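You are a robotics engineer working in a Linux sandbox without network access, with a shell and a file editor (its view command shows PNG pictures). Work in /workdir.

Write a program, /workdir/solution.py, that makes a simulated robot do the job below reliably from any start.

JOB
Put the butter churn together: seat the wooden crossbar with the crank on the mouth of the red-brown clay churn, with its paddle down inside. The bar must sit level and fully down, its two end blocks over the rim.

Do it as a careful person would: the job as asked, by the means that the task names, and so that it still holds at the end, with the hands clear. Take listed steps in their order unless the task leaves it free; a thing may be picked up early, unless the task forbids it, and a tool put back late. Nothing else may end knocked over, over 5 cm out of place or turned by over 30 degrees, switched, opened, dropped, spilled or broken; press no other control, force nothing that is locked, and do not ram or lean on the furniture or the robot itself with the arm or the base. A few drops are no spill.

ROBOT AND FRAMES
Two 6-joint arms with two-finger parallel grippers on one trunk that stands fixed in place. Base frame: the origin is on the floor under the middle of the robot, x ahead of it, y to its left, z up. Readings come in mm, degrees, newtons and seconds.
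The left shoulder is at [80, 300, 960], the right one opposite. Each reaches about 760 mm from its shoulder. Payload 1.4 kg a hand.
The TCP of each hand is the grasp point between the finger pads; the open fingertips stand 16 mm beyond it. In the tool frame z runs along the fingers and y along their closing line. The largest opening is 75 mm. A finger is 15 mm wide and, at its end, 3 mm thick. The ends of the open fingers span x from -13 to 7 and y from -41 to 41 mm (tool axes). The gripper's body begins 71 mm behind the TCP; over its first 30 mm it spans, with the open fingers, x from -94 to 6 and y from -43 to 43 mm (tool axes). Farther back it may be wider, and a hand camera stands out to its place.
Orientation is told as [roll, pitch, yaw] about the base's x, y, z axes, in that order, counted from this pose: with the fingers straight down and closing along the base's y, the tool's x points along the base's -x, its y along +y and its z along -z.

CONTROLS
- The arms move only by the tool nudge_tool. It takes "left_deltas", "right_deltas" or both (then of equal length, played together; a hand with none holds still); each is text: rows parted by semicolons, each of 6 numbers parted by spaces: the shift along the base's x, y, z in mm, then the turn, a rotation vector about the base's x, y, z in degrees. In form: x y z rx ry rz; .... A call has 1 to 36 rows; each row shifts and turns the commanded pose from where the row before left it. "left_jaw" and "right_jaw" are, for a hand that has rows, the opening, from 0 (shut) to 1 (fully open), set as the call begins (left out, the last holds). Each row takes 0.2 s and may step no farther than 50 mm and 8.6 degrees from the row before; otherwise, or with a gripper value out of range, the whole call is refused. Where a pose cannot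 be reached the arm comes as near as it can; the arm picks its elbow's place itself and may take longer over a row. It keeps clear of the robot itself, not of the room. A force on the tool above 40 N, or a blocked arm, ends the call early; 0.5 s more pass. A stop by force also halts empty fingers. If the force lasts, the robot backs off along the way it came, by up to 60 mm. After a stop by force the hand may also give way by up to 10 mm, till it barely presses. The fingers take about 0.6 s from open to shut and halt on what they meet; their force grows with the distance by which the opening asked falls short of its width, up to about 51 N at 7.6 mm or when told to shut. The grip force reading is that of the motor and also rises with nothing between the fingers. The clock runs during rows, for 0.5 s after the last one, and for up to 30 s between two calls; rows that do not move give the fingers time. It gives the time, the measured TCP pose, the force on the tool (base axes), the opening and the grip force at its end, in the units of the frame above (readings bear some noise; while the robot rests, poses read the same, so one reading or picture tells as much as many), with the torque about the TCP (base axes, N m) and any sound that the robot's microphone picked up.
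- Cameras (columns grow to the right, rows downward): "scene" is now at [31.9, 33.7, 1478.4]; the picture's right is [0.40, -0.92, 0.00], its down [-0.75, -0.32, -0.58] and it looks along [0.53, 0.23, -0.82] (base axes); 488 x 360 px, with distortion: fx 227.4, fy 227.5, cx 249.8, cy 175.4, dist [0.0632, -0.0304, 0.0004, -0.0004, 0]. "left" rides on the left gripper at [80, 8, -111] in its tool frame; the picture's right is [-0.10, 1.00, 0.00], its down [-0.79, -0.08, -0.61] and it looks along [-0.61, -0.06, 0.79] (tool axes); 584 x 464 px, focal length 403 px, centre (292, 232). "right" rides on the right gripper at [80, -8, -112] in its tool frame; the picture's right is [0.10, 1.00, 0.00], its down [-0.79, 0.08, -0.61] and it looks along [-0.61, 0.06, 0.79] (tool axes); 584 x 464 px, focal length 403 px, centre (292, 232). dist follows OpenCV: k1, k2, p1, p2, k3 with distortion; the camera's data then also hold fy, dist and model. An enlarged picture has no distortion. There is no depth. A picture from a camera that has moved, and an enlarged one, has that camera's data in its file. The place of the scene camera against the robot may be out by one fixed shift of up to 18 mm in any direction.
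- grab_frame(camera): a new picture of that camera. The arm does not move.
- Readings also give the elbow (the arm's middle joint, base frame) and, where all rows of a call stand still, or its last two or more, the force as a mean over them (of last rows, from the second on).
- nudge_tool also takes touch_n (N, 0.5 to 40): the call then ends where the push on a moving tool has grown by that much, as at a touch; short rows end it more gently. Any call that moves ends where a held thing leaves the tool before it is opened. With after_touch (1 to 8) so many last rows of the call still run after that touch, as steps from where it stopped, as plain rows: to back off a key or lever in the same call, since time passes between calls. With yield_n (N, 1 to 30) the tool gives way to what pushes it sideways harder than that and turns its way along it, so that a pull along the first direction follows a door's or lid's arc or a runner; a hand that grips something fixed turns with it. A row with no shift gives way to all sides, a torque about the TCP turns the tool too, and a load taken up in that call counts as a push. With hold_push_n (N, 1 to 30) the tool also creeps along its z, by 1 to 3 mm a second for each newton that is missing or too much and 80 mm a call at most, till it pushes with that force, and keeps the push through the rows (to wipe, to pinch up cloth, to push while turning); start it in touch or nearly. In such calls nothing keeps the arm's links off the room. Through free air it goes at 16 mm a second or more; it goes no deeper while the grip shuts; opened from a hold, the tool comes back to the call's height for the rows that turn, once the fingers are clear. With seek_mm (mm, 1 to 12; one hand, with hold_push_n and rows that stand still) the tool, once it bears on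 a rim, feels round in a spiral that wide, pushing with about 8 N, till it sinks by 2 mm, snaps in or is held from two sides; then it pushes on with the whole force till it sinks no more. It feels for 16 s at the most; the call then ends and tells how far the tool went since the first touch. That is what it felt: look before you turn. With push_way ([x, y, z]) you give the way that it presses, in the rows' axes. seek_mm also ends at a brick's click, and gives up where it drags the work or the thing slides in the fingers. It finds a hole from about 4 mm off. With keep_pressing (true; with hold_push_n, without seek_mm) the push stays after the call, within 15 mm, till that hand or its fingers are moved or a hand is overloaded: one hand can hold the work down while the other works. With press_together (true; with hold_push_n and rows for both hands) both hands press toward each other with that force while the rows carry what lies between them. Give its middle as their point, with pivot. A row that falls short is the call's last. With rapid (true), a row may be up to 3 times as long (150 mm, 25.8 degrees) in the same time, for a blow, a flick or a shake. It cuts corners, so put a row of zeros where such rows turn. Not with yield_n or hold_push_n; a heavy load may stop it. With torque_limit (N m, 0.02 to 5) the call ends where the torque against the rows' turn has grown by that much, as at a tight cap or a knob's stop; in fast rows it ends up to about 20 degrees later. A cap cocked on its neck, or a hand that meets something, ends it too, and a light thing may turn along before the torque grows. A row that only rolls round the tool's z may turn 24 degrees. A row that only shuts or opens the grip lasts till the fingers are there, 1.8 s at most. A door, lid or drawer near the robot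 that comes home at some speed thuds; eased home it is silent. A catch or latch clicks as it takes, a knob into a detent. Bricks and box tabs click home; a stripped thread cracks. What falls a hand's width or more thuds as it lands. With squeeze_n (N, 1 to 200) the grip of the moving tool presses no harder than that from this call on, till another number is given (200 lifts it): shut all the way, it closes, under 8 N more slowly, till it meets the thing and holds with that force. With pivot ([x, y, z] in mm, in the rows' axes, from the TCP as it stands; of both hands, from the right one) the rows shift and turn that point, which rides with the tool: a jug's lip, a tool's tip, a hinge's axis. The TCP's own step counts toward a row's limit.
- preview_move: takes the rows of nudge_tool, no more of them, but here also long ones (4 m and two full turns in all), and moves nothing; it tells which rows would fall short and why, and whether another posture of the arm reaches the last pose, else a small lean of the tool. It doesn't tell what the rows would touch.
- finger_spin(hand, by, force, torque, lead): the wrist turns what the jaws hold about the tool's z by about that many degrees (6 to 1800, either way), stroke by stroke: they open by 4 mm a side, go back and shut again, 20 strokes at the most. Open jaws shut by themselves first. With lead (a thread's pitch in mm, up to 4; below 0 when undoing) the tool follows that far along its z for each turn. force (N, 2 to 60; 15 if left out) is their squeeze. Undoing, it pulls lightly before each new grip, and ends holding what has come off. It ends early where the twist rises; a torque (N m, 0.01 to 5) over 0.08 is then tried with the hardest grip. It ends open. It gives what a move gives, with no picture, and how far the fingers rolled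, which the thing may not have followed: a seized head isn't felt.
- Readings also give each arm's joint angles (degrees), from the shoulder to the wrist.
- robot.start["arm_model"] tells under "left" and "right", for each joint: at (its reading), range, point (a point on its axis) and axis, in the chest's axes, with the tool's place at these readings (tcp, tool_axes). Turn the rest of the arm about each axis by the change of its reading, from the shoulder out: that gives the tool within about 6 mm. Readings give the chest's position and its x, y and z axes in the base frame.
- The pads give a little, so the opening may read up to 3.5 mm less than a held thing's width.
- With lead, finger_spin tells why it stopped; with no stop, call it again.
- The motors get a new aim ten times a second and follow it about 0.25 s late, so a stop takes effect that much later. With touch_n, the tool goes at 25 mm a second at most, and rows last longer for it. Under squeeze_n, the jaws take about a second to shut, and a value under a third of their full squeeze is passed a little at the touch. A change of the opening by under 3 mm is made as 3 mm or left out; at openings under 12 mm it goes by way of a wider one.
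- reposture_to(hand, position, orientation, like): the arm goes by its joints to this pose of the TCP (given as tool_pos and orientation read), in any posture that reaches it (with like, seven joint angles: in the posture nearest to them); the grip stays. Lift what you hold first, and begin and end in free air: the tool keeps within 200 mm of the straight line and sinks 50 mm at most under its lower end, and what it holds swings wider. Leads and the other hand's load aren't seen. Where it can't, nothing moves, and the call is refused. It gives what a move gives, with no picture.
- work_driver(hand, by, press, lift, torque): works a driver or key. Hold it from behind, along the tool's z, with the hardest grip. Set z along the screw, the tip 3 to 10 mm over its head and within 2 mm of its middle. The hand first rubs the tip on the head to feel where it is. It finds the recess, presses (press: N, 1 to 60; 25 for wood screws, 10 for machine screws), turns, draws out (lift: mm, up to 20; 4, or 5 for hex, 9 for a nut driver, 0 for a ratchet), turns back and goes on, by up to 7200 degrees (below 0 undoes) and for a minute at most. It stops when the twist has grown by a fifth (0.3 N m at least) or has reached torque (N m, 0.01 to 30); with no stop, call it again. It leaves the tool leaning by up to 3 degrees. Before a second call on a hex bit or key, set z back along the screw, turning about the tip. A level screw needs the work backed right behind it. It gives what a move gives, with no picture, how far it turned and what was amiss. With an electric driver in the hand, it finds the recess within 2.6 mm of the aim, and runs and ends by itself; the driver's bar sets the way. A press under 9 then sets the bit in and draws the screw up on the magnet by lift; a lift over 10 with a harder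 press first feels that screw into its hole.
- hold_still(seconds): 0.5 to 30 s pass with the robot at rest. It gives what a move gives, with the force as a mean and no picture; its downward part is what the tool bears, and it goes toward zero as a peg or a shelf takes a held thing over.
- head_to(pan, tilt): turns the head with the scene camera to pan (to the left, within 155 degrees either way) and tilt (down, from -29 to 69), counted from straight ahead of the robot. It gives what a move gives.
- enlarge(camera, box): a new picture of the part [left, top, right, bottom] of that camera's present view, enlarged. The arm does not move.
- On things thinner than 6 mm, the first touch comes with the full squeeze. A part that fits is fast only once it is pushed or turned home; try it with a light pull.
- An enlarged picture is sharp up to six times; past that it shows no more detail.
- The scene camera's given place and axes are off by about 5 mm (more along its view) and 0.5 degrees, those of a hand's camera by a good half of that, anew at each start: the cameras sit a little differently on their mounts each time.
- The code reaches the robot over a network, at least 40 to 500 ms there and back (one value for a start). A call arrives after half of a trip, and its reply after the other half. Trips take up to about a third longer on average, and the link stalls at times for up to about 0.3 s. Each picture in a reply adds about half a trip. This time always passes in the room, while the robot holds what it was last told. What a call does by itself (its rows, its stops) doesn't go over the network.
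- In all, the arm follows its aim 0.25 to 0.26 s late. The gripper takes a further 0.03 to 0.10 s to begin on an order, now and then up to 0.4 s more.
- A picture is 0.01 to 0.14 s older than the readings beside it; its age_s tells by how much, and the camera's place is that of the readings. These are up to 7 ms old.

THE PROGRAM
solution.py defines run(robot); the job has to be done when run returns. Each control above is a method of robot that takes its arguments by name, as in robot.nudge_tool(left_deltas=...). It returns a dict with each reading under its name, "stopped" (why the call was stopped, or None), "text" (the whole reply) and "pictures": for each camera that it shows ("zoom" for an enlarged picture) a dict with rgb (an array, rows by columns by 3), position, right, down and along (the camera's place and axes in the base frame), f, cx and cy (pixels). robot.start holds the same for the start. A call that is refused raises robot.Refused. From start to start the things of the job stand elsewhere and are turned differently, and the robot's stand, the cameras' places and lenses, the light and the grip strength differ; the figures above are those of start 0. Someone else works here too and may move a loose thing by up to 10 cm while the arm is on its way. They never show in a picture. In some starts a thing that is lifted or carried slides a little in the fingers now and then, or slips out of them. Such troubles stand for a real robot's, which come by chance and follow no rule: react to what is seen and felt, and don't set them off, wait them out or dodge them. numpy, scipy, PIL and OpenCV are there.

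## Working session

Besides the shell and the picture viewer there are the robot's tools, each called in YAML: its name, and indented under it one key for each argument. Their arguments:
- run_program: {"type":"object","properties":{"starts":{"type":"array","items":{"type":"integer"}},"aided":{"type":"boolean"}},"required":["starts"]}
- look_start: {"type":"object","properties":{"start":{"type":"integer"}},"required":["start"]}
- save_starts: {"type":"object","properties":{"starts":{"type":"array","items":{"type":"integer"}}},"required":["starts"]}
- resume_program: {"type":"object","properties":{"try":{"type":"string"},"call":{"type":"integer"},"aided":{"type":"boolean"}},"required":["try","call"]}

Start 0 reads:
time_s: 0.0
left_tool_pos: [396.3, 302.5, 885.2]
left_orientation: [0.2, 0.2, -0.1]
left_wrist_force: [-0.9, 0.1, -0.5]
left_wrist_torque: [0.01, 0.0, 0.01]
left_gripper_width: 75.0
left_finger_force: 0.0
left_joint angles: [-0.3, 26.7, 0.0, 93.3, 60.2, 90.3, -0.4]
left_elbow: [199.1, 301.0, 1196.2]
right_tool_pos: [393.5, -300.1, 884.4]
right_orientation: [-0.4, 0.9, 0.4]
right_wrist_force: [-0.1, 0.2, -0.9]
right_wrist_torque: [-0.02, 0.0, -0.02]
right_gripper_width: 75.0
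right_finger_force: 0.1
right_joint angles: [0.2, 26.9, 0.0, 93.4, 60.7, 90.4, -0.2]
right_elbow: [199.0, -299.0, 1195.1]
chest position: [0.2, -0.0, 959.9]
chest axes: [[1.0, 0.0, 0.0], [0.0, 1.0, 0.0], [0.0, 0.0, 1.0]]
head pan, tilt: [23.4, 54.7]
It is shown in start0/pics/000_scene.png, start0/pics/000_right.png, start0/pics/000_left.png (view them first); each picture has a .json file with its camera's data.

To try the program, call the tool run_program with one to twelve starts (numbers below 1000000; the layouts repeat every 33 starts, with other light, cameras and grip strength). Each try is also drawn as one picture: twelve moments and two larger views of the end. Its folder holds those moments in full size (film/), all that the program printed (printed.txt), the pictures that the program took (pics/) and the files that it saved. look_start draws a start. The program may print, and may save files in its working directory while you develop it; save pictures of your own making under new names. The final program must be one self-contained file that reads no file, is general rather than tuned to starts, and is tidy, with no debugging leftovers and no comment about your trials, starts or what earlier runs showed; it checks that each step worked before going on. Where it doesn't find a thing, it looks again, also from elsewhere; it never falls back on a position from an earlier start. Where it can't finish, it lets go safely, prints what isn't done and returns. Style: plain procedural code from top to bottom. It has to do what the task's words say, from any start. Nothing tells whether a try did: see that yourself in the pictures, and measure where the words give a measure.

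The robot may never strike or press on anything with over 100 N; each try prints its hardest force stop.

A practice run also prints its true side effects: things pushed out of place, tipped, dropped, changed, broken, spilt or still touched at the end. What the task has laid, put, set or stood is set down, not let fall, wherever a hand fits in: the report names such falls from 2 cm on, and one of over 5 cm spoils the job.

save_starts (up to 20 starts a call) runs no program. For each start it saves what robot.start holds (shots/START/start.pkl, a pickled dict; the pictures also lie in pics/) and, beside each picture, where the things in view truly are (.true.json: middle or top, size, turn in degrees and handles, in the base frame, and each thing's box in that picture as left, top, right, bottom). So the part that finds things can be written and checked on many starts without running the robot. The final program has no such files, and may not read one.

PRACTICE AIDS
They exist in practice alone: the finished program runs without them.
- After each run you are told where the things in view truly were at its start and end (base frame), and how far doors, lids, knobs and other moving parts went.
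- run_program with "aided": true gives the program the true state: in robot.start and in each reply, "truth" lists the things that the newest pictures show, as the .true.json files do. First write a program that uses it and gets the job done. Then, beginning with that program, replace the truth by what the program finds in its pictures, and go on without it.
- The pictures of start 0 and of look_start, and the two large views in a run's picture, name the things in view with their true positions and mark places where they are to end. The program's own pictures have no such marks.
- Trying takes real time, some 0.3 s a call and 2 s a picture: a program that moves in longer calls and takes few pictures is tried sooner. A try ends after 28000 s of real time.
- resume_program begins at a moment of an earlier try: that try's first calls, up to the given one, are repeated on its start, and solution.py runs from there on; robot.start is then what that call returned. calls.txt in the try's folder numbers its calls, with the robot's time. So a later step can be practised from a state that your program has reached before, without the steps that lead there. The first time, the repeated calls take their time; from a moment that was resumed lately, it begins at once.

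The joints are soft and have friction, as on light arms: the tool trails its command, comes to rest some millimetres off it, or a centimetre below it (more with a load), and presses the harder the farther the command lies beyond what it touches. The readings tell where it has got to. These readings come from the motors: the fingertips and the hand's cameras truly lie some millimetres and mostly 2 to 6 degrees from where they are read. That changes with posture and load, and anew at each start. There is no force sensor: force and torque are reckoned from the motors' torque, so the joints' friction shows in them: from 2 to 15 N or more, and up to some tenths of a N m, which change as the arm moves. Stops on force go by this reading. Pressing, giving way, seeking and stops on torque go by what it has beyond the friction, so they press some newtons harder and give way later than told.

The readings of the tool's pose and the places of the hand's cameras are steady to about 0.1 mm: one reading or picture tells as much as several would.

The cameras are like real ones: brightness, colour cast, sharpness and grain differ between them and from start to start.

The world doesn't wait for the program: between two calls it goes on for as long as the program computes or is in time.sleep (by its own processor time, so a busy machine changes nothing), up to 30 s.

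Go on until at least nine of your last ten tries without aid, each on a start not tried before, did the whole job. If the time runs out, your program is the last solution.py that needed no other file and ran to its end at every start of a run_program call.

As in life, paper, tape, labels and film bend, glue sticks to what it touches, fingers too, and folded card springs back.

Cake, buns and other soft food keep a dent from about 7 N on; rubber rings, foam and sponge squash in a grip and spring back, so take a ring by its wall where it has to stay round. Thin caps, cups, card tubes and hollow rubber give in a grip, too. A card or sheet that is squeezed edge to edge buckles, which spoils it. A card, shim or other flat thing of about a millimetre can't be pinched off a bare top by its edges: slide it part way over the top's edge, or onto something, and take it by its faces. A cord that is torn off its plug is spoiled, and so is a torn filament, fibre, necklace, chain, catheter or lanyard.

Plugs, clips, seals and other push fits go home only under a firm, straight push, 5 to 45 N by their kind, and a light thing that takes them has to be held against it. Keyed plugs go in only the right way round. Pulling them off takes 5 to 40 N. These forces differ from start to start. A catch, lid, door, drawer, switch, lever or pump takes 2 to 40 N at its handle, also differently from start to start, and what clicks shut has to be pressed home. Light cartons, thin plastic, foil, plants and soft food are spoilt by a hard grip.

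```bash
cd /workdir; ls -laR . | head -50; cat start0/pics/*.json; nproc; python3 -V
```

```text
.:
total 16
drwxr-xr-x  4 agent agent 4096 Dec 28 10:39 .
drwxr-xr-x 22 root  root  4096 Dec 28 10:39 ..
drwxr-xr-x  2 agent agent 4096 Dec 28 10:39 pics
drwxr-xr-x  3 agent agent 4096 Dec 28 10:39 start0

./pics:
total 8
drwxr-xr-x 2 agent agent 4096 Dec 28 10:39 .
drwxr-xr-x 4 agent agent 4096 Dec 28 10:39 ..

./start0:
total 12
drwxr-xr-x 3 agent agent 4096 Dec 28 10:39 .
drwxr-xr-x 4 agent agent 4096 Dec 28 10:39 ..
drwxr-xr-x 2 agent agent 4096 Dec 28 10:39 pics

./start0/pics:
total 1016
drwxr-xr-x 2 agent agent   4096 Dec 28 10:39 .
drwxr-xr-x 3 agent agent   4096 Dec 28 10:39 ..
-rw-r--r-- 1 agent agent    194 Jan  1  1970 000_left.json
-rw-r--r-- 1 agent agent 351988 Jan  1  1970 000_left.png
-rw-r--r-- 1 agent agent    197 Jan  1  1970 000_right.json
-rw-r--r-- 1 agent agent 362409 Jan  1  1970 000_right.png
-rw-r--r-- 1 agent agent    271 Jan  1  1970 000_scene.json
-rw-r--r-- 1 agent agent 299680 Jan  1  1970 000_scene.png
{"position": [316.5, 310.8, 996.6], "right": [0.0982, 0.9951, 0.0036], "down": [0.7891, -0.0801, 0.609], "along": [0.6064, -0.057, -0.7931], "f": 402.6, "cx": 292.0, "cy": 232.0, "age_s": 0.041}{"position": [315.6, -306.7, 996.7], "right": [-0.1053, 0.9944, -0.0062], "down": [0.7963, 0.0881, 0.5985], "along": [0.5958, 0.0581, -0.8011], "f": 402.6, "cx": 292.0, "cy": 232.0, "age_s": 0.021}{"position": [31.9, 33.7, 1478.4], "right": [0.3979, -0.9174, 0.0], "down": [-0.7486, -0.3246, -0.5782], "along": [0.5304, 0.23, -0.8159], "f": 227.4, "cx": 249.8, "cy": 175.4, "fy": 227.5, "dist": [0.0632, -0.0304, 0.0004, -0.0004, 0], "model": "radial", "age_s": 0.051}2
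Python 3.13.15
```

View /workdir/start0/pics/000_scene.png

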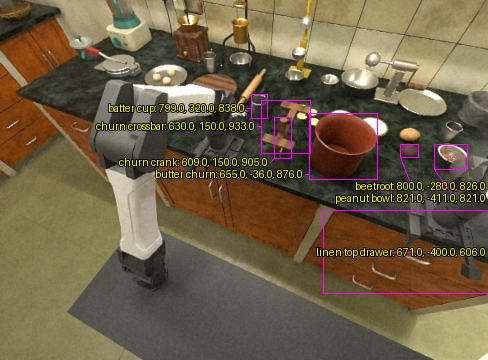

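View /workdir/start0/pics/000_right.png

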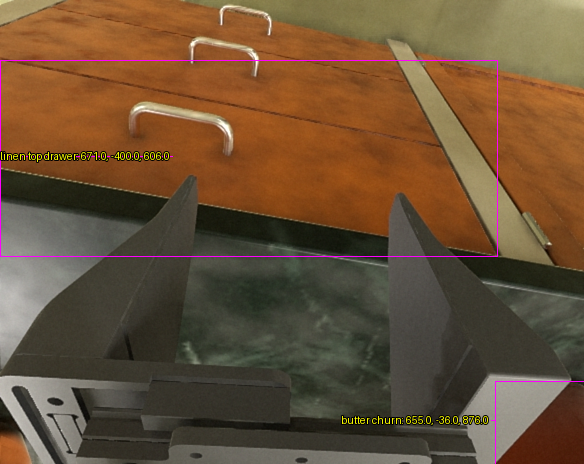

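View /workdir/start0/pics/000_left.png

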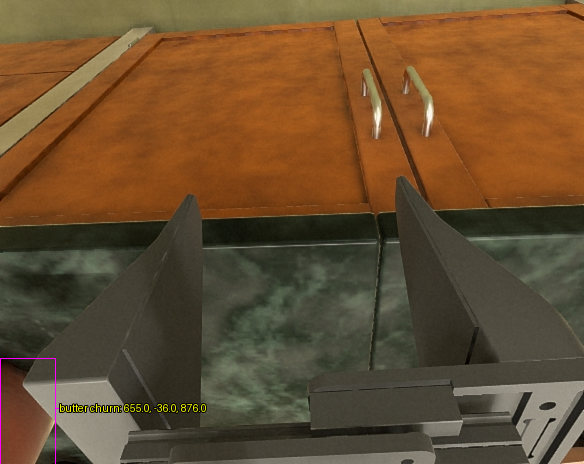

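save_starts:
  starts: [0,1,2,3,4,5,6,7,8,9,10,11,12,13,14,15,16,17,18,19]

```text
shots/0: start.pkl, pics/000_scene.true.json, pics/000_right.true.json, pics/000_left.true.json
shots/1: start.pkl, pics/000_scene.true.json, pics/000_right.true.json, pics/000_left.true.json
shots/2: start.pkl, pics/000_scene.true.json, pics/000_right.true.json, pics/000_left.true.json
shots/3: start.pkl, pics/000_scene.true.json, pics/000_right.true.json, pics/000_left.true.json
shots/4: start.pkl, pics/000_scene.true.json, pics/000_right.true.json, pics/000_left.true.json
shots/5: start.pkl, pics/000_scene.true.json, pics/000_right.true.json, pics/000_left.true.json
shots/6: start.pkl, pics/000_scene.true.json, pics/000_right.true.json, pics/000_left.true.json
shots/7: start.pkl, pics/000_scene.true.json, pics/000_right.true.json, pics/000_left.true.json
shots/8: start.pkl, pics/000_scene.true.json, pics/000_right.true.json, pics/000_left.true.json
shots/9: start.pkl, pics/000_scene.true.json, pics/000_right.true.json, pics/000_left.true.json
shots/10: start.pkl, pics/000_scene.true.json, pics/000_right.true.json, pics/000_left.true.json
shots/11: start.pkl, pics/000_scene.true.json, pics/000_right.true.json, pics/000_left.true.json
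shots/12: start.pkl, pics/000_scene.true.json, pics/000_right.true.json, pics/000_left.true.json
shots/13: start.pkl, pics/000_scene.true.json, pics/000_right.true.json, pics/000_left.true.json
shots/14: start.pkl, pics/000_scene.true.json, pics/000_right.true.json, pics/000_left.true.json
shots/15: start.pkl, pics/000_scene.true.json, pics/000_right.true.json, pics/000_left.true.json
shots/16: start.pkl, pics/000_scene.true.json, pics/000_right.true.json, pics/000_left.true.json
shots/17: start.pkl, pics/000_scene.true.json, pics/000_right.true.json, pics/000_left.true.json
shots/18: start.pkl, pics/000_scene.true.json, pics/000_right.true.json, pics/000_left.true.json
shots/19: start.pkl, pics/000_scene.true.json, pics/000_right.true.json, pics/000_left.true.json
```

look_start:
  start: 1

```text
time_s: 0.0
left_tool_pos: [397.8, 299.8, 885.1]
left_orientation: [-0.3, -0.2, -0.2]
left_wrist_force: [-0.9, 0.8, 0.1]
left_wrist_torque: [-0.03, 0.05, -0.01]
left_gripper_width: 74.9
left_finger_force: 0.1
left_joint angles: [-0.1, 26.7, 0.0, 93.3, 59.8, 89.7, -0.3]
left_elbow: [198.9, 300.0, 1196.1]
right_tool_pos: [397.1, -299.7, 884.2]
right_orientation: [-0.4, 0.0, 0.5]
right_wrist_force: [0.0, 0.9, 1.0]
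right_wrist_torque: [0.04, 0.02, -0.02]
right_gripper_width: 74.9
right_finger_force: 0.0
right_joint angles: [0.3, 26.8, 0.0, 93.3, 59.9, 90.4, -0.3]
right_elbow: [199.0, -299.1, 1196.1]
chest position: [0.1, -0.1, 960.1]
chest axes: [[1.0, 0.0, 0.0], [0.0, 1.0, 0.0], [0.0, 0.0, 1.0]]
head pan, tilt: [9.9, 45.4]
pictures: runs/002_start1/pics/000_scene.png, runs/002_start1/pics/000_right.png, runs/002_start1/pics/000_left.png
```

```bash
cd /workdir; cat shots/0/pics/000_scene.true.json; echo; python3 -c "
import pickle
d=pickle.load(open('shots/0/start.pkl','rb'))
for k,v in d.items():
    if k=='pictures':
        for c,p in v.items(): print(c,{a:(b if a!='rgb' else b.shape) for a,b in p.items()})
    else: print(k,':',v)
"; ls shots/0/pics
```

```text
{"time_s": 0.0, "things": [{"name": "churn crossbar", "centre": [630.0, 150.0, 933.0], "size": [220.0, 104.0, 30.0], "yaw": -180.0, "tilt": 0, "foot_top_z": [918.0, 948.0], "box": [261, 100, 310, 153]}, {"name": "churn crank", "centre": [609.0, 150.0, 905.0], "handles": [[570.0, 150.0, 989.0]], "moves": "turns", "axis": [0.0, 0.0, 1.0], "pivot": [630.0, 150.0, 954.0], "now": 0.0, "shut_open": [0.0, 360.0], "box": [274, 117, 291, 158]}, {"name": "butter churn", "centre": [655.0, -36.0, 876.0], "size": [190.0, 190.0, 153.0], "yaw": 105.0, "tilt": 0, "foot_top_z": [800.0, 953.0], "box": [309, 113, 377, 179]}, {"name": "linen top drawer", "centre": [671.0, -400.0, 606.0], "handles": [[478.0, -400.0, 643.0]], "moves": "slides", "axis": [-1.0, 0.0, 0.0], "now": 0.0, "shut_open": [0.0, 360.0], "box": [323, 210, 504, 293]}, {"name": "batter cup", "centre": [799.0, 320.0, 838.0], "size": [66.0, 67.0, 75.0], "yaw": 170.0, "tilt": 0, "foot_top_z": [800.0, 875.0], "box": [251, 94, 267, 118]}, {"name": "beetroot", "centre": [800.0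, -280.0, 826.0], "size": [56.0, 56.0, 52.0], "yaw": -24.0, "tilt": 0, "foot_top_z": [800.0, 852.0], "box": [400, 144, 418, 157]}, {"name": "peanut bowl", "centre": [821.0, -411.0, 821.0], "size": [85.0, 87.0, 42.0], "yaw": -36.0, "tilt": 0, "foot_top_z": [800.0, 842.0], "box": [434, 144, 467, 169]}]}
stopped : None
text : time_s: 0.0
left_tool_pos: [396.3, 302.5, 885.2]
left_orientation: [0.2, 0.2, -0.1]
left_wrist_force: [-0.9, 0.1, -0.5]
left_wrist_torque: [0.01, 0.0, 0.01]
left_gripper_width: 75.0
left_finger_force: 0.0
left_joint angles: [-0.3, 26.7, 0.0, 93.3, 60.2, 90.3, -0.4]
left_elbow: [199.1, 301.0, 1196.2]
right_tool_pos: [393.5, -300.1, 884.4]
right_orientation: [-0.4, 0.9, 0.4]
right_wrist_force: [-0.1, 0.2, -0.9]
right_wrist_torque: [-0.02, 0.0, -0.02]
right_gripper_width: 75.0
right_finger_force: 0.1
right_joint angles: [0.2, 26.9, 0.0, 93.4, 60.7, 90.4, -0.2]
right_elbow: [199.0, -299.0, 1195.1]
chest position: [0.2, -0.0, 959.9]
chest axes: [[1.0, 0.0, 0.0], [0.0, 1.0, 0.0], [0.0, 0.0, 1.0]]
head pan, tilt: [23.4, 54.7]
time_s : 0.0
left_tool_pos : [396.3, 302.5, 885.2]
left_orientation : [0.2, 0.2, -0.1]
left_wrist_force : [-0.9, 0.1, -0.5]
left_wrist_torque : [0.01, 0.0, 0.01]
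left_gripper_width : 75.0
left_finger_force : 0.0
left_joint angles : [-0.3, 26.7, 0.0, 93.3, 60.2, 90.3, -0.4]
left_elbow : [199.1, 301.0, 1196.2]
right_tool_pos : [393.5, -300.1, 884.4]
right_orientation : [-0.4, 0.9, 0.4]
right_wrist_force : [-0.1, 0.2, -0.9]
right_wrist_torque : [-0.02, 0.0, -0.02]
right_gripper_width : 75.0
right_finger_force : 0.1
right_joint angles : [0.2, 26.9, 0.0, 93.4, 60.7, 90.4, -0.2]
right_elbow : [199.0, -299.0, 1195.1]
chest position : [0.2, -0.0, 959.9]
chest axes : [[1.0, 0.0, 0.0], [0.0, 1.0, 0.0], [0.0, 0.0, 1.0]]
head pan, tilt : [23.4, 54.7]
scene {'position': array([  31.9,   33.7, 1478.4]), 'right': array([ 0.3979, -0.9174,  0.    ]), 'down': array([-0.7486, -0.3246, -0.5782]), 'along': array([ 0.5304,  0.23  , -0.8159]), 'f': 227.4, 'cx': 249.8, 'cy': 175.4, 'fy': 227.5, 'dist': array([ 0.0632, -0.0304,  0.0004, -0.0004,  0.    ]), 'model': 'radial', 'age_s': 0.051, 'rgb': (360, 488, 3)}
right {'position': array([ 315.6, -306.7,  996.7]), 'right': array([-0.1053,  0.9944, -0.0062]), 'down': array([0.7963, 0.0881, 0.5985]), 'along': array([ 0.5958,  0.0581, -0.8011]), 'f': 402.6, 'cx': 292.0, 'cy': 232.0, 'age_s': 0.021, 'rgb': (464, 584, 3)}
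left {'position': array([316.5, 310.8, 996.6]), 'right': array([0.0982, 0.9951, 0.0036]), 'down': array([ 0.7891, -0.0801,  0.609 ]), 'along': array([ 0.6064, -0.057 , -0.7931]), 'f': 402.6, 'cx': 292.0, 'cy': 232.0, 'age_s': 0.041, 'rgb': (464, 584, 3)}
arm_model : {'left': {'at': [-0.25, 26.74, 0.0, 93.26, 60.16, 90.25, -0.36], 'range': [[-148.0, 173.0], [-88.0, 118.0], [0.0, 0.0], [2.0, 175.0], [-88.0, 88.0], [2.0, 178.0], [-118.0, 118.0]], 'point': [[60.0, 300.0, -40.9], [80.0, 300.1, 0.0], [80.0, 300.1, 0.0], [198.8, 300.6, 235.8], [441.0, 301.7, 165.2], [480.3, 301.9, 91.1], [440.7, 301.8, 55.9]], 'axis': [[0.0, 0.0, -1.0], [-0.0044, 1.0, 0.0], [0.0, 0.0, 0.0], [-0.0044, 1.0, 0.0], [-0.0044, 1.0, 0.0], [1.0, 0.0044, -0.0028], [0.0028, -0.0044, 1.0]], 'slides': [False, False, False, False, False, False, False], 'tcp': [396.3, 302.5, -74.9], 'tool_axes': [[-1.0, 0.0018, 0.0028], [0.0018, 1.0, 0.0043], [-0.0028, 0.0044, -1.0]]}, 'right': {'at': [0.22, 26.88, 0.0, 93.37, 60.65, 90.42, -0.17], 'range': [[-148.0, 173.0], [-88.0, 118.0], [0.0, 0.0], [2.0, 175.0], [-88.0, 88.0], [2.0, 178.0], [-118.0, 118.0]], 'point': [[60.0, -300.0, -40.9], [80.0, -299.9, 0.0], [80.0, -299.9, 0.0], [199.4, -299.4, 235.5], [441.2, -298.5, 163.9], [479.6, -298.4, 89.3], [439.5, -298.8, 54.6]], 'axis': [[0.0, 0.0, 1.0], [-0.0038, 1.0, 0.0], [0.0, 0.0, 0.0], [-0.0038, 1.0, 0.0], [-0.0038, 1.0, 0.0], [-0.9999, -0.0038, 0.0158], [-0.0157, -0.0074, -0.9999]], 'slides': [False, False, False, False, False, False, False], 'tcp': [393.5, -300.1, -75.7], 'tool_axes': [[-0.9999, -0.0069, 0.0158], [-0.007, 1.0, -0.0073], [-0.0157, -0.0074, -0.9999]]}}
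000_left.json
000_left.png
000_left.true.json
000_right.json
000_right.png
000_right.true.json
000_scene.json
000_scene.png
000_scene.true.json
```

save_starts:
  starts: [20,21,22,23,24,25,26,27,28,29,30,31,32]

```text
shots/20: start.pkl, pics/000_scene.true.json, pics/000_right.true.json, pics/000_left.true.json
shots/21: start.pkl, pics/000_scene.true.json, pics/000_right.true.json, pics/000_left.true.json
shots/22: start.pkl, pics/000_scene.true.json, pics/000_right.true.json, pics/000_left.true.json
shots/23: start.pkl, pics/000_scene.true.json, pics/000_right.true.json, pics/000_left.true.json
shots/24: start.pkl, pics/000_scene.true.json, pics/000_right.true.json, pics/000_left.true.json
shots/25: start.pkl, pics/000_scene.true.json, pics/000_right.true.json, pics/000_left.true.json
shots/26: start.pkl, pics/000_scene.true.json, pics/000_right.true.json, pics/000_left.true.json
shots/27: start.pkl, pics/000_scene.true.json, pics/000_right.true.json, pics/000_left.true.json
shots/28: start.pkl, pics/000_scene.true.json, pics/000_right.true.json, pics/000_left.true.json
shots/29: start.pkl, pics/000_scene.true.json, pics/000_right.true.json, pics/000_left.true.json
shots/30: start.pkl, pics/000_scene.true.json, pics/000_right.true.json, pics/000_left.true.json
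shots/31: start.pkl, pics/000_scene.true.json, pics/000_right.true.json, pics/000_left.true.json
shots/32: start.pkl, pics/000_scene.true.json, pics/000_right.true.json, pics/000_left.true.json
```

View /workdir/runs/002_start1/pics/000_scene.png

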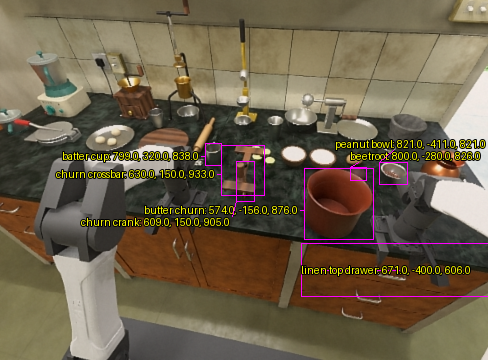

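```bash
cd /workdir; python3 -c "
import json,pickle
for s in range(33):
    t=json.load(open(f'shots/{s}/pics/000_scene.true.json'))['things']
    d=pickle.load(open(f'shots/{s}/start.pkl','rb'))
    o={x['name']:x for x in t}
    b=o.get('churn crossbar',{}); c=o.get('churn crank',{}); ch=o.get('butter churn',{})
    print(s,b.get('centre'),b.get('size'),b.get('yaw'),b.get('tilt'),'| h',c.get('handles'),c.get('now'),'|',ch.get('centre'),ch.get('size'),d['head pan, tilt'],d['pictures']['scene']['rgb'].shape,d['pictures']['scene']['f'], d['chest position'])
    print('     ',[(x['name'],x['centre']) for x in t if 'churn' not in x['name']])
"
```

```text
0 [630.0, 150.0, 933.0] [220.0, 104.0, 30.0] -180.0 0 | h [[570.0, 150.0, 989.0]] 0.0 | [655.0, -36.0, 876.0] [190.0, 190.0, 153.0] [23.4, 54.7] (360, 488, 3) 227.4 [0.2, -0.0, 959.9]
      [('linen top drawer', [671.0, -400.0, 606.0]), ('batter cup', [799.0, 320.0, 838.0]), ('beetroot', [800.0, -280.0, 826.0]), ('peanut bowl', [821.0, -411.0, 821.0])]
1 [630.0, 150.0, 933.0] [220.0, 104.0, 30.0] -180.0 0 | h [[570.0, 150.0, 989.0]] 0.0 | [574.0, -156.0, 876.0] [190.0, 190.0, 153.0] [9.9, 45.4] (360, 488, 3) 234.3 [0.1, -0.1, 960.1]
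      [('linen top drawer', [671.0, -400.0, 606.0]), ('batter cup', [799.0, 320.0, 838.0]), ('beetroot', [800.0, -280.0, 826.0]), ('peanut bowl', [821.0, -411.0, 821.0])]
2 [630.0, 100.0, 933.0] [220.0, 104.0, 30.0] -180.0 0 | h [[570.0, 100.0, 989.0]] 0.0 | [620.0, -83.0, 876.0] [190.0, 190.0, 153.0] [-0.5, 56.0] (360, 488, 3) 240.7 [-0.1, -0.1, 960.2]
      [('batter cup', [799.0, 270.0, 838.0]), ('beetroot', [800.0, -330.0, 826.0]), ('linen top drawer', [671.0, -450.0, 606.0])]
3 [680.0, 150.0, 933.0] [220.0, 104.0, 30.0] -180.0 0 | h [[620.0, 150.0, 989.0]] 0.0 | [635.0, -87.0, 876.0] [190.0, 190.0, 153.0] [-11.4, 41.3] (360, 488, 3) 200.1 [-0.2, -0.2, 960.0]
      [('linen top drawer', [721.0, -400.0, 606.0])]
4 [630.0, 200.0, 933.0] [220.0, 104.0, 30.0] -180.0 0 | h [[570.0, 200.0, 989.0]] 0.0 | [562.0, -56.0, 876.0] [190.0, 190.0, 153.0] [0.4, 58.6] (360, 488, 3) 213.4 [0.1, -0.0, 960.0]
      [('linen top drawer', [671.0, -350.0, 606.0]), ('batter cup', [799.0, 370.0, 838.0]), ('beetroot', [800.0, -230.0, 826.0]), ('peanut bowl', [821.0, -361.0, 821.0])]
5 [680.0, 100.0, 933.0] [220.0, 104.0, 30.0] -180.0 0 | h [[620.0, 100.0, 989.0]] 0.0 | [679.0, -133.0, 876.0] [190.0, 190.0, 153.0] [3.1, 51.4] (360, 488, 3) 251.2 [-0.1, -0.0, 960.1]
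      []
6 [630.0, 100.0, 933.0] [220.0, 104.0, 30.0] -180.0 0 | h [[570.0, 100.0, 989.0]] 0.0 | [578.0, -119.0, 876.0] [190.0, 190.0, 153.0] [19.1, 49.7] (360, 488, 3) 198.4 [0.1, 0.0, 960.0]
      [('batter cup', [799.0, 270.0, 838.0]), ('beetroot', [800.0, -330.0, 826.0]), ('linen top drawer', [671.0, -450.0, 606.0])]
7 [680.0, 150.0, 933.0] [220.0, 104.0, 30.0] -180.0 0 | h [[620.0, 150.0, 989.0]] 0.0 | [644.0, -199.0, 876.0] [190.0, 190.0, 153.0] [-7.0, 49.2] (360, 488, 3) 229.3 [-0.0, -0.1, 959.9]
      [('linen top drawer', [721.0, -400.0, 606.0])]
8 [630.0, 150.0, 933.0] [220.0, 104.0, 30.0] -180.0 0 | h [[570.0, 150.0, 989.0]] 0.0 | [640.0, -52.0, 876.0] [190.0, 190.0, 153.0] [4.1, 46.7] (360, 488, 3) 227.9 [-0.1, -0.2, 960.1]
      [('linen top drawer', [671.0, -400.0, 606.0]), ('beetroot', [800.0, -280.0, 826.0]), ('batter cup', [799.0, 320.0, 838.0]), ('peanut bowl', [821.0, -411.0, 821.0])]
9 [630.0, 150.0, 933.0] [220.0, 104.0, 30.0] -180.0 0 | h [[570.0, 150.0, 989.0]] 0.0 | [645.0, -65.0, 876.0] [190.0, 190.0, 153.0] [12.6, 38.4] (360, 488, 3) 201.8 [0.2, -0.0, 959.8]
      [('linen top drawer', [671.0, -400.0, 606.0]), ('beetroot', [800.0, -280.0, 826.0]), ('batter cup', [799.0, 320.0, 838.0]), ('peanut bowl', [821.0, -411.0, 821.0])]
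10 [680.0, 150.0, 933.0] [220.0, 104.0, 30.0] -180.0 0 | h [[620.0, 150.0, 989.0]] 0.0 | [685.0, -36.0, 876.0] [190.0, 190.0, 153.0] [19.7, 56.3] (360, 488, 3) 219.8 [-0.2, -0.1, 960.1]
      [('linen top drawer', [721.0, -400.0, 606.0])]
11 [630.0, 150.0, 933.0] [220.0, 104.0, 30.0] -180.0 0 | h [[570.0, 150.0, 989.0]] 0.0 | [601.0, -221.0, 876.0] [190.0, 190.0, 153.0] [-4.2, 39.2] (360, 488, 3) 249.8 [0.0, -0.1, 960.0]
      [('linen top drawer', [671.0, -400.0, 606.0]), ('batter cup', [799.0, 320.0, 838.0]), ('peanut bowl', [821.0, -411.0, 821.0])]
12 [630.0, 100.0, 933.0] [220.0, 104.0, 30.0] -180.0 0 | h [[570.0, 100.0, 989.0]] 0.0 | [611.0, -244.0, 876.0] [190.0, 190.0, 153.0] [-4.0, 43.9] (360, 488, 3) 212.1 [0.1, 0.0, 960.1]
      [('batter cup', [799.0, 270.0, 838.0]), ('linen top drawer', [671.0, -450.0, 606.0])]
13 [630.0, 150.0, 933.0] [220.0, 104.0, 30.0] -180.0 0 | h [[570.0, 150.0, 989.0]] 0.0 | [557.0, -137.0, 876.0] [190.0, 190.0, 153.0] [11.9, 55.0] (360, 488, 3) 236.8 [-0.2, 0.0, 960.1]
      [('linen top drawer', [671.0, -400.0, 606.0]), ('batter cup', [799.0, 320.0, 838.0]), ('beetroot', [800.0, -280.0, 826.0]), ('peanut bowl', [821.0, -411.0, 821.0])]
14 [630.0, 100.0, 933.0] [220.0, 104.0, 30.0] -180.0 0 | h [[570.0, 100.0, 989.0]] 0.0 | [570.0, -73.0, 876.0] [190.0, 190.0, 153.0] [9.0, 40.2] (360, 488, 3) 200.0 [0.2, -0.1, 960.1]
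      [('batter cup', [799.0, 270.0, 838.0]), ('beetroot', [800.0, -330.0, 826.0]), ('linen top drawer', [671.0, -450.0, 606.0])]
15 [630.0, 100.0, 933.0] [220.0, 104.0, 30.0] -180.0 0 | h [[570.0, 100.0, 989.0]] 0.0 | [640.0, -96.0, 876.0] [190.0, 190.0, 153.0] [-9.4, 37.1] (360, 488, 3) 218.8 [0.0, 0.0, 959.9]
      [('batter cup', [799.0, 270.0, 838.0]), ('beetroot', [800.0, -330.0, 826.0]), ('linen top drawer', [671.0, -450.0, 606.0])]
16 [680.0, 200.0, 933.0] [220.0, 104.0, 30.0] -180.0 0 | h [[620.0, 200.0, 989.0]] 0.0 | [631.0, -81.0, 876.0] [190.0, 190.0, 153.0] [-4.7, 38.7] (360, 488, 3) 254.9 [0.0, 0.0, 960.1]
      [('linen top drawer', [721.0, -350.0, 606.0])]
17 [630.0, 150.0, 933.0] [220.0, 104.0, 30.0] -180.0 0 | h [[570.0, 150.0, 989.0]] 0.0 | [620.0, -91.0, 876.0] [190.0, 190.0, 153.0] [-6.1, 37.2] (360, 488, 3) 201.8 [0.3, 0.1, 960.1]
      [('linen top drawer', [671.0, -400.0, 606.0]), ('beetroot', [800.0, -280.0, 826.0]), ('batter cup', [799.0, 320.0, 838.0]), ('peanut bowl', [821.0, -411.0, 821.0])]
18 [630.0, 100.0, 933.0] [220.0, 104.0, 30.0] -180.0 0 | h [[570.0, 100.0, 989.0]] 0.0 | [583.0, -109.0, 876.0] [190.0, 190.0, 153.0] [-12.3, 53.7] (360, 488, 3) 220.0 [0.0, 0.0, 960.1]
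      [('beetroot', [800.0, -330.0, 826.0]), ('batter cup', [799.0, 270.0, 838.0]), ('linen top drawer', [671.0, -450.0, 606.0])]
19 [630.0, 150.0, 933.0] [220.0, 104.0, 30.0] -180.0 0 | h [[570.0, 150.0, 989.0]] 0.0 | [633.0, -65.0, 876.0] [190.0, 190.0, 153.0] [-6.1, 58.9] (360, 488, 3) 213.3 [0.1, 0.1, 960.0]
      [('linen top drawer', [671.0, -400.0, 606.0]), ('batter cup', [799.0, 320.0, 838.0]), ('beetroot', [800.0, -280.0, 826.0]), ('peanut bowl', [821.0, -411.0, 821.0])]
20 [630.0, 100.0, 933.0] [220.0, 104.0, 30.0] -180.0 0 | h [[570.0, 100.0, 989.0]] 0.0 | [657.0, -138.0, 876.0] [190.0, 190.0, 153.0] [-8.2, 55.9] (360, 488, 3) 250.6 [-0.0, -0.1, 960.1]
      [('beetroot', [800.0, -330.0, 826.0]), ('batter cup', [799.0, 270.0, 838.0]), ('linen top drawer', [671.0, -450.0, 606.0])]
21 [630.0, 150.0, 933.0] [220.0, 104.0, 30.0] -180.0 0 | h [[570.0, 150.0, 989.0]] 0.0 | [575.0, -219.0, 876.0] [190.0, 190.0, 153.0] [6.3, 43.6] (360, 488, 3) 238.3 [-0.1, -0.1, 960.1]
      [('batter cup', [799.0, 320.0, 838.0])]
22 [630.0, 150.0, 933.0] [220.0, 104.0, 30.0] -180.0 0 | h [[570.0, 150.0, 989.0]] 0.0 | [588.0, -167.0, 876.0] [190.0, 190.0, 153.0] [-6.0, 54.4] (360, 488, 3) 244.9 [-0.1, 0.2, 960.1]
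      [('linen top drawer', [671.0, -400.0, 606.0]), ('batter cup', [799.0, 320.0, 838.0]), ('beetroot', [800.0, -280.0, 826.0]), ('peanut bowl', [821.0, -411.0, 821.0])]
23 [630.0, 100.0, 933.0] [220.0, 104.0, 30.0] -180.0 0 | h [[570.0, 100.0, 989.0]] 0.0 | [643.0, -154.0, 876.0] [190.0, 190.0, 153.0] [4.8, 38.2] (360, 488, 3) 205.7 [0.2, 0.0, 959.9]
      [('batter cup', [799.0, 270.0, 838.0]), ('beetroot', [800.0, -330.0, 826.0]), ('linen top drawer', [671.0, -450.0, 606.0])]
24 [630.0, 100.0, 933.0] [220.0, 104.0, 30.0] -180.0 0 | h [[570.0, 100.0, 989.0]] 0.0 | [647.0, -231.0, 876.0] [190.0, 190.0, 153.0] [-11.4, 44.4] (360, 488, 3) 245.0 [-0.1, -0.2, 960.1]
      [('batter cup', [799.0, 270.0, 838.0]), ('linen top drawer', [671.0, -450.0, 606.0])]
25 [680.0, 150.0, 933.0] [220.0, 104.0, 30.0] -180.0 0 | h [[620.0, 150.0, 989.0]] 0.0 | [635.0, -186.0, 876.0] [190.0, 190.0, 153.0] [0.9, 54.0] (360, 488, 3) 220.1 [0.1, 0.0, 960.1]
      [('linen top drawer', [721.0, -400.0, 606.0])]
26 [630.0, 100.0, 933.0] [220.0, 104.0, 30.0] -180.0 0 | h [[570.0, 100.0, 989.0]] 0.0 | [593.0, -236.0, 876.0] [190.0, 190.0, 153.0] [-11.8, 60.7] (360, 488, 3) 239.6 [-0.1, 0.3, 960.1]
      [('batter cup', [799.0, 270.0, 838.0]), ('linen top drawer', [671.0, -450.0, 606.0])]
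27 [680.0, 150.0, 933.0] [220.0, 104.0, 30.0] -180.0 0 | h [[620.0, 150.0, 989.0]] 0.0 | [623.0, -139.0, 876.0] [190.0, 190.0, 153.0] [-12.5, 54.1] (360, 488, 3) 219.7 [-0.0, -0.1, 959.8]
      [('linen top drawer', [721.0, -400.0, 606.0])]
28 [680.0, 150.0, 933.0] [220.0, 104.0, 30.0] -180.0 0 | h [[620.0, 150.0, 989.0]] 0.0 | [650.0, -102.0, 876.0] [190.0, 190.0, 153.0] [-2.3, 52.8] (360, 488, 3) 212.3 [-0.3, 0.0, 960.0]
      [('linen top drawer', [721.0, -400.0, 606.0])]
29 [680.0, 150.0, 933.0] [220.0, 104.0, 30.0] -180.0 0 | h [[620.0, 150.0, 989.0]] 0.0 | [631.0, -211.0, 876.0] [190.0, 190.0, 153.0] [-2.8, 48.6] (360, 488, 3) 253.3 [0.1, -0.1, 960.0]
      [('linen top drawer', [721.0, -400.0, 606.0])]
30 [630.0, 150.0, 933.0] [220.0, 104.0, 30.0] -180.0 0 | h [[570.0, 150.0, 989.0]] 0.0 | [596.0, -211.0, 876.0] [190.0, 190.0, 153.0] [-8.7, 59.2] (360, 488, 3) 219.3 [-0.2, 0.1, 959.9]
      [('linen top drawer', [671.0, -400.0, 606.0]), ('batter cup', [799.0, 320.0, 838.0]), ('peanut bowl', [821.0, -411.0, 821.0])]
31 [680.0, 100.0, 933.0] [220.0, 104.0, 30.0] -180.0 0 | h [[620.0, 100.0, 989.0]] 0.0 | [627.0, -174.0, 876.0] [190.0, 190.0, 153.0] [-20.6, 39.8] (360, 488, 3) 200.9 [-0.1, -0.1, 960.0]
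      []
32 [680.0, 150.0, 933.0] [220.0, 104.0, 30.0] -180.0 0 | h [[620.0, 150.0, 989.0]] 0.0 | [712.0, -30.0, 876.0] [190.0, 190.0, 153.0] [0.5, 34.9] (360, 488, 3) 250.4 [0.0, -0.1, 959.8]
      [('linen top drawer', [721.0, -400.0, 606.0])]
```

```bash
cd /workdir; cat > solution.py <<'EOF'
import numpy as np, pickle
def run(robot):
    out=[]
    r=robot.head_to(pan=5,tilt=45); print(r['text']); print(r['pictures'].keys())
    r=robot.grab_frame(camera='scene'); print(r['text']); out.append(r)
    p=r['pictures']['scene']
    def proj(X):
        d=np.array(X)-p['position']
        z=d@p['along']
        return p['cx']+p['f']*(d@p['right'])/z, p['cy']+p['f']*(d@p['down'])/z
    for X,h in (([630,150,900],42),([630,150,900],25),([655,-36,900],50),([650,50,880],100)):
        u,v=proj(X)
        r=robot.enlarge(camera='scene',box=[int(u-h),int(v-h),int(u+h),int(v+h)])
        print(r['text']); print({k:(v if k!='rgb' else v.shape) for k,v in r['pictures']['zoom'].items()})
        out.append(r)
    pickle.dump(out,open('explore.pkl','wb'))
EOF
```

```text
(no output)
```

run_program:
  starts: [0]
  aided: true

```text
start 0: the program ran to its end; ended at 3 s after 6 calls; force stops 0; side effects: none; picture: runs/004_start0/film.png
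truly, at the start (base frame, mm): churn crossbar middle [630.0, 150.0, 933.0], turned -180.0 degrees; churn crank middle [609.0, 150.0, 905.0], turned to 0.0 degrees (shut 0.0, open 360.0); butter churn middle [655.0, -36.0, 876.0], turned 105.0 degrees; linen top drawer middle [671.0, -400.0, 606.0], slid to 0.0 (shut 0.0, open 360.0); batter cup middle [799.0, 320.0, 838.0], turned 170.0 degrees; beetroot middle [800.0, -280.0, 826.0], turned -24.0 degrees; peanut bowl middle [821.0, -411.0, 821.0], turned -36.0 degrees
truly, at the end (base frame, mm): churn crossbar middle [630.0, 150.0, 933.0], turned -180.0 degrees; churn crank middle [609.0, 150.0, 905.0], turned to 0.0 degrees (shut 0.0, open 360.0); butter churn middle [655.0, -36.0, 876.0], turned 105.0 degrees; linen top drawer middle [671.0, -400.0, 606.0], slid to 0.0 (shut 0.0, open 360.0); batter cup middle [799.0, 320.0, 838.0], turned 170.0 degrees; beetroot middle [800.0, -280.0, 826.0], turned -24.0 degrees; peanut bowl middle [821.0, -411.0, 821.0], turned -36.0 degrees
truly, parts that move: churn crank turns from 0 (shut) to 360 (open) degrees: 0 at the start, 0 to 0 on the way, 0 at the end; linen top drawer slides from 0 (shut) to 360 (open) mm: 0 at the start, 0 to 0 on the way, 0 at the end
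time_s: 1.4
left_tool_pos: [396.3, 302.7, 885.2]
left_orientation: [0.3, 0.2, -0.1]
left_wrist_force: [-0.6, 0.0, -0.1]
left_wrist_torque: [-0.04, -0.04, -0.03]
left_gripper_width: 75.0
left_finger_force: 0.1
left_joint angles: [-0.3, 26.7, 0.0, 93.3, 60.2, 90.3, -0.4]
left_elbow: [199.1, 301.0, 1196.2]
right_tool_pos: [393.4, -300.0, 884.4]
right_orientation: [-0.4, 0.9, 0.4]
right_wrist_force: [-0.1, 0.3, 0.6]
right_wrist_torque: [-0.03, 0.0, -0.01]
right_gripper_width: 75.0
right_finger_force: 0.0
right_joint angles: [0.2, 26.9, 0.0, 93.4, 60.7, 90.4, -0.2]
right_elbow: [199.0, -299.0, 1195.1]
chest position: [0.2, -0.0, 959.9]
chest axes: [[1.0, 0.0, 0.0], [0.0, 1.0, 0.0], [0.0, 0.0, 1.0]]
head pan, tilt: [5.0, 45.0]
dict_keys([])
taken
4.29 times; it has an f, cx and cy of its own
{'position': array([  50.2,    8.4, 1493.9]), 'right': array([ 0.0874, -0.9962,  0.    ]), 'down': array([-0.704 , -0.0617, -0.7075]), 'along': array([ 0.7048,  0.0618, -0.7067]), 'f': 976.0, 'cx': 349.4, 'cy': 177.3, 'age_s': 0.047, 'rgb': (360, 488, 3)}
7.20 times; it has an f, cx and cy of its own
{'position': array([  50.2,    8.4, 1493.9]), 'right': array([ 0.0874, -0.9962,  0.    ]), 'down': array([-0.704 , -0.0617, -0.7075]), 'along': array([ 0.7048,  0.0618, -0.7067]), 'f': 1637.7, 'cx': 421.9, 'cy': 175.3, 'age_s': 0.042, 'rgb': (360, 488, 3)}
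3.61 times; it has an f, cx and cy of its own
{'position': array([  50.2,    8.4, 1493.9]), 'right': array([ 0.0874, -0.9962,  0.    ]), 'down': array([-0.704 , -0.0617, -0.7075]), 'along': array([ 0.7048,  0.0618, -0.7067]), 'f': 820.9, 'cx': 153.6, 'cy': 184.8, 'age_s': 0.034, 'rgb': (360, 488, 3)}
1.82 times; it has an f, cx and cy of its own
{'position': array([  50.2,    8.4, 1493.9]), 'right': array([ 0.0874, -0.9962,  0.    ]), 'down': array([-0.704 , -0.0617, -0.7075]), 'along': array([ 0.7048,  0.0618, -0.7067]), 'f': 413.6, 'cx': 240.0, 'cy': 177.0, 'age_s': 0.025, 'rgb': (360, 488, 3)}
```

```bash
cd /workdir; ls -R runs/004_start0; cat runs/004_start0/calls.txt; python3 -c "
import pickle,numpy as np
from PIL import Image
o=pickle.load(open('runs/004_start0/explore.pkl','rb'))
ims=[r['pictures']['zoom']['rgb'] for r in o[1:]]
Image.fromarray(np.vstack([np.hstack(ims[:2]),np.hstack(ims[2:])])).resize((1464,1080),Image.LANCZOS).save('pics/a.png')
"
```

```text
runs/004_start0:
calls.txt
explore.pkl
film
film.png
pics
printed.txt
solution.py

runs/004_start0/film:
00_0s.png
01_0s.png
02_0s.png
03_2s.png
04_2s.png
05_2s.png
06_2s.png
07_2s.png
08_2s.png
09_3s.png
10_3s.png
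11_3s.png

runs/004_start0/pics:
000_left.json
000_left.png
000_right.json
000_right.png
000_scene.json
000_scene.png
002_scene.json
002_scene.png
003_zoom.json
003_zoom.png
004_zoom.json
004_zoom.png
005_zoom.json
005_zoom.png
006_zoom.json
006_zoom.png
1 1.4 s head_to
2 1.6 s grab_frame
3 1.9 s enlarge
4 2.3 s enlarge
5 2.7 s enlarge
6 3.1 s enlarge
```

View /workdir/pics/a.png

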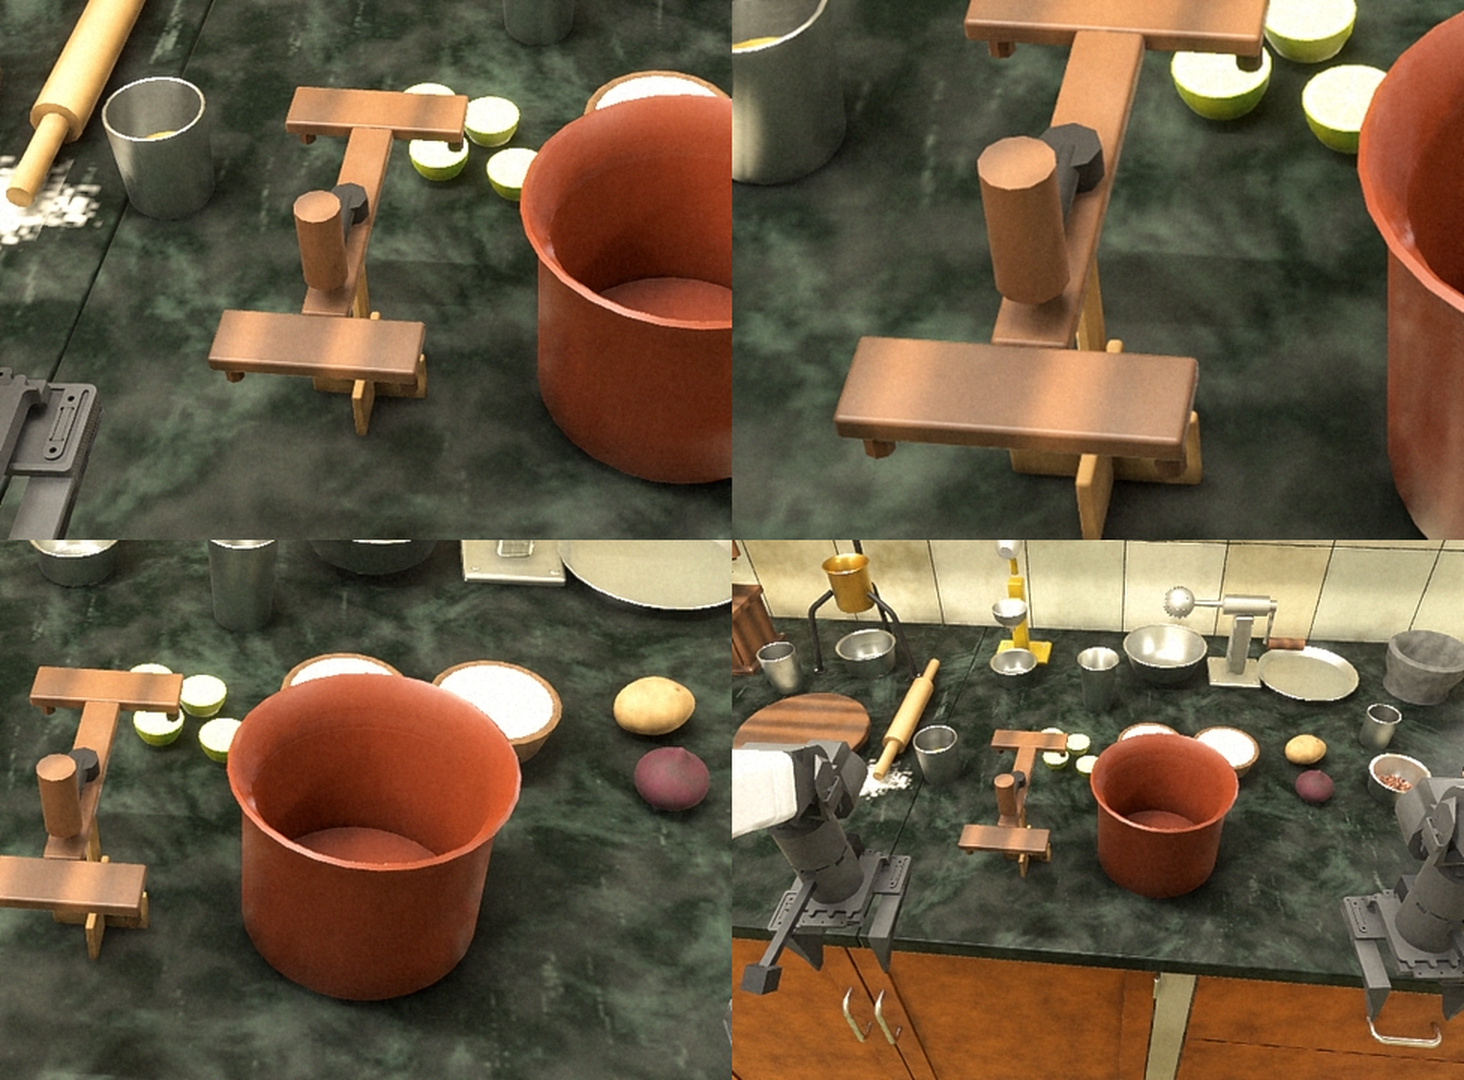

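View /workdir/runs/004_start0/film.png

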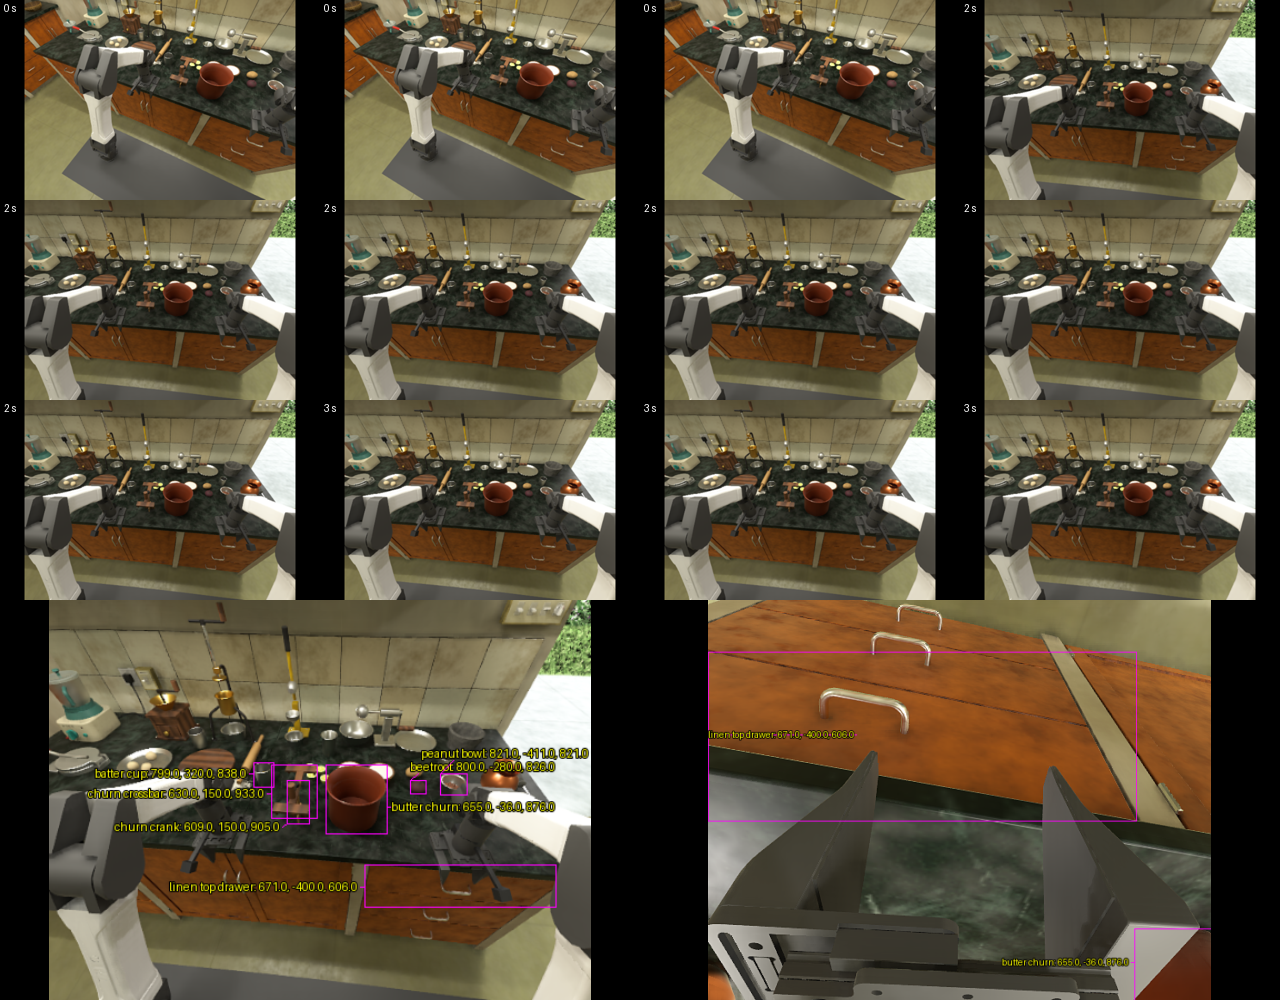

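```bash
cd /workdir; mkdir -p dev; cat > dev/base.py <<'EOF'
import numpy as np, pickle, cv2
from scipy.spatial.transform import Rotation as Rot
R0=np.diag([-1.,1.,-1.])
def rot(rpy): return Rot.from_euler('xyz',rpy,degrees=True).as_matrix()@R0
def pose(r,h): return np.array(r[h+'_tool_pos'],float), rot(r[h+'_orientation'])
def rows_between(p0,Ra,p1,Rb,step=25,turn=5,pad=2):
    w=Rot.from_matrix(Rb@Ra.T).as_rotvec(degrees=True); d=np.asarray(p1,float)-p0
    n=int(max(1,np.ceil(np.linalg.norm(d)/step),np.ceil(np.linalg.norm(w)/turn)))
    rows=[np.r_[d,w]/n]*n+[np.zeros(6)]*pad
    return '; '.join(' '.join('%.3f'%x for x in r) for r in rows)
def proj(p,X):
    d=np.array(X,float)-p['position']; z=d@p['along']
    return p['cx']+p['f']*(d@p['right'])/z, p['cy']+p['f']*(d@p['down'])/z
def brief(r,h):
    return ' '.join(f"{k}={r[h+'_'+k]}" for k in ('tool_pos','orientation','wrist_force','wrist_torque','gripper_width','finger_force','joint angles'))+f" t={r['time_s']} stop={r['stopped']}"
EOF
cat dev/base.py > solution.py; cat >> solution.py <<'EOF'
def run(robot):
    out=[]
    r=robot.head_to(pan=5,tilt=45)
    cmd={h:pose(r,h) for h in ('left','right')}
    def go(h,p,rpy,**kw):
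        R=rot(rpy)
        r=robot.nudge_tool(**{h+'_deltas':rows_between(*cmd[h],p,R)},**kw)
        cmd[h]=(np.array(p,float),R)
        print(p,rpy,'->',brief(r,h),list(r['pictures']))
        return r
    def shot(h):
        r=robot.grab_frame(camera=h); out.append(r)
    r=go('left',[396,300,1000],[0,0,0]); print(r['text'])
    go('left',[430,150,1000],[0,-20,0]); shot('left')
    go('left',[430,150,900],[0,-35,0]); shot('left')
    go('left',[440,150,870],[0,-45,0]); shot('left')
    go('left',[430,300,1000],[0,-20,0])
    go('left',[520,330,960],[0,-20,-50]); shot('left')
    go('left',[600,330,950],[0,-25,-80]); shot('left')
    go('left',[600,330,1080],[0,-0,-80]); shot('left')
    go('left',[630,150,1100],[0,20,0]); shot('left')
    go('left',[430,300,1080],[0,0,0]); shot('left')
    go('right',[430,-200,1000],[0,-20,30]); shot('right')
    go('right',[430,-200,900],[0,-40,35]); shot('right')
    pickle.dump(out,open('explore.pkl','wb'))
EOF
```

```text
(no output)
```

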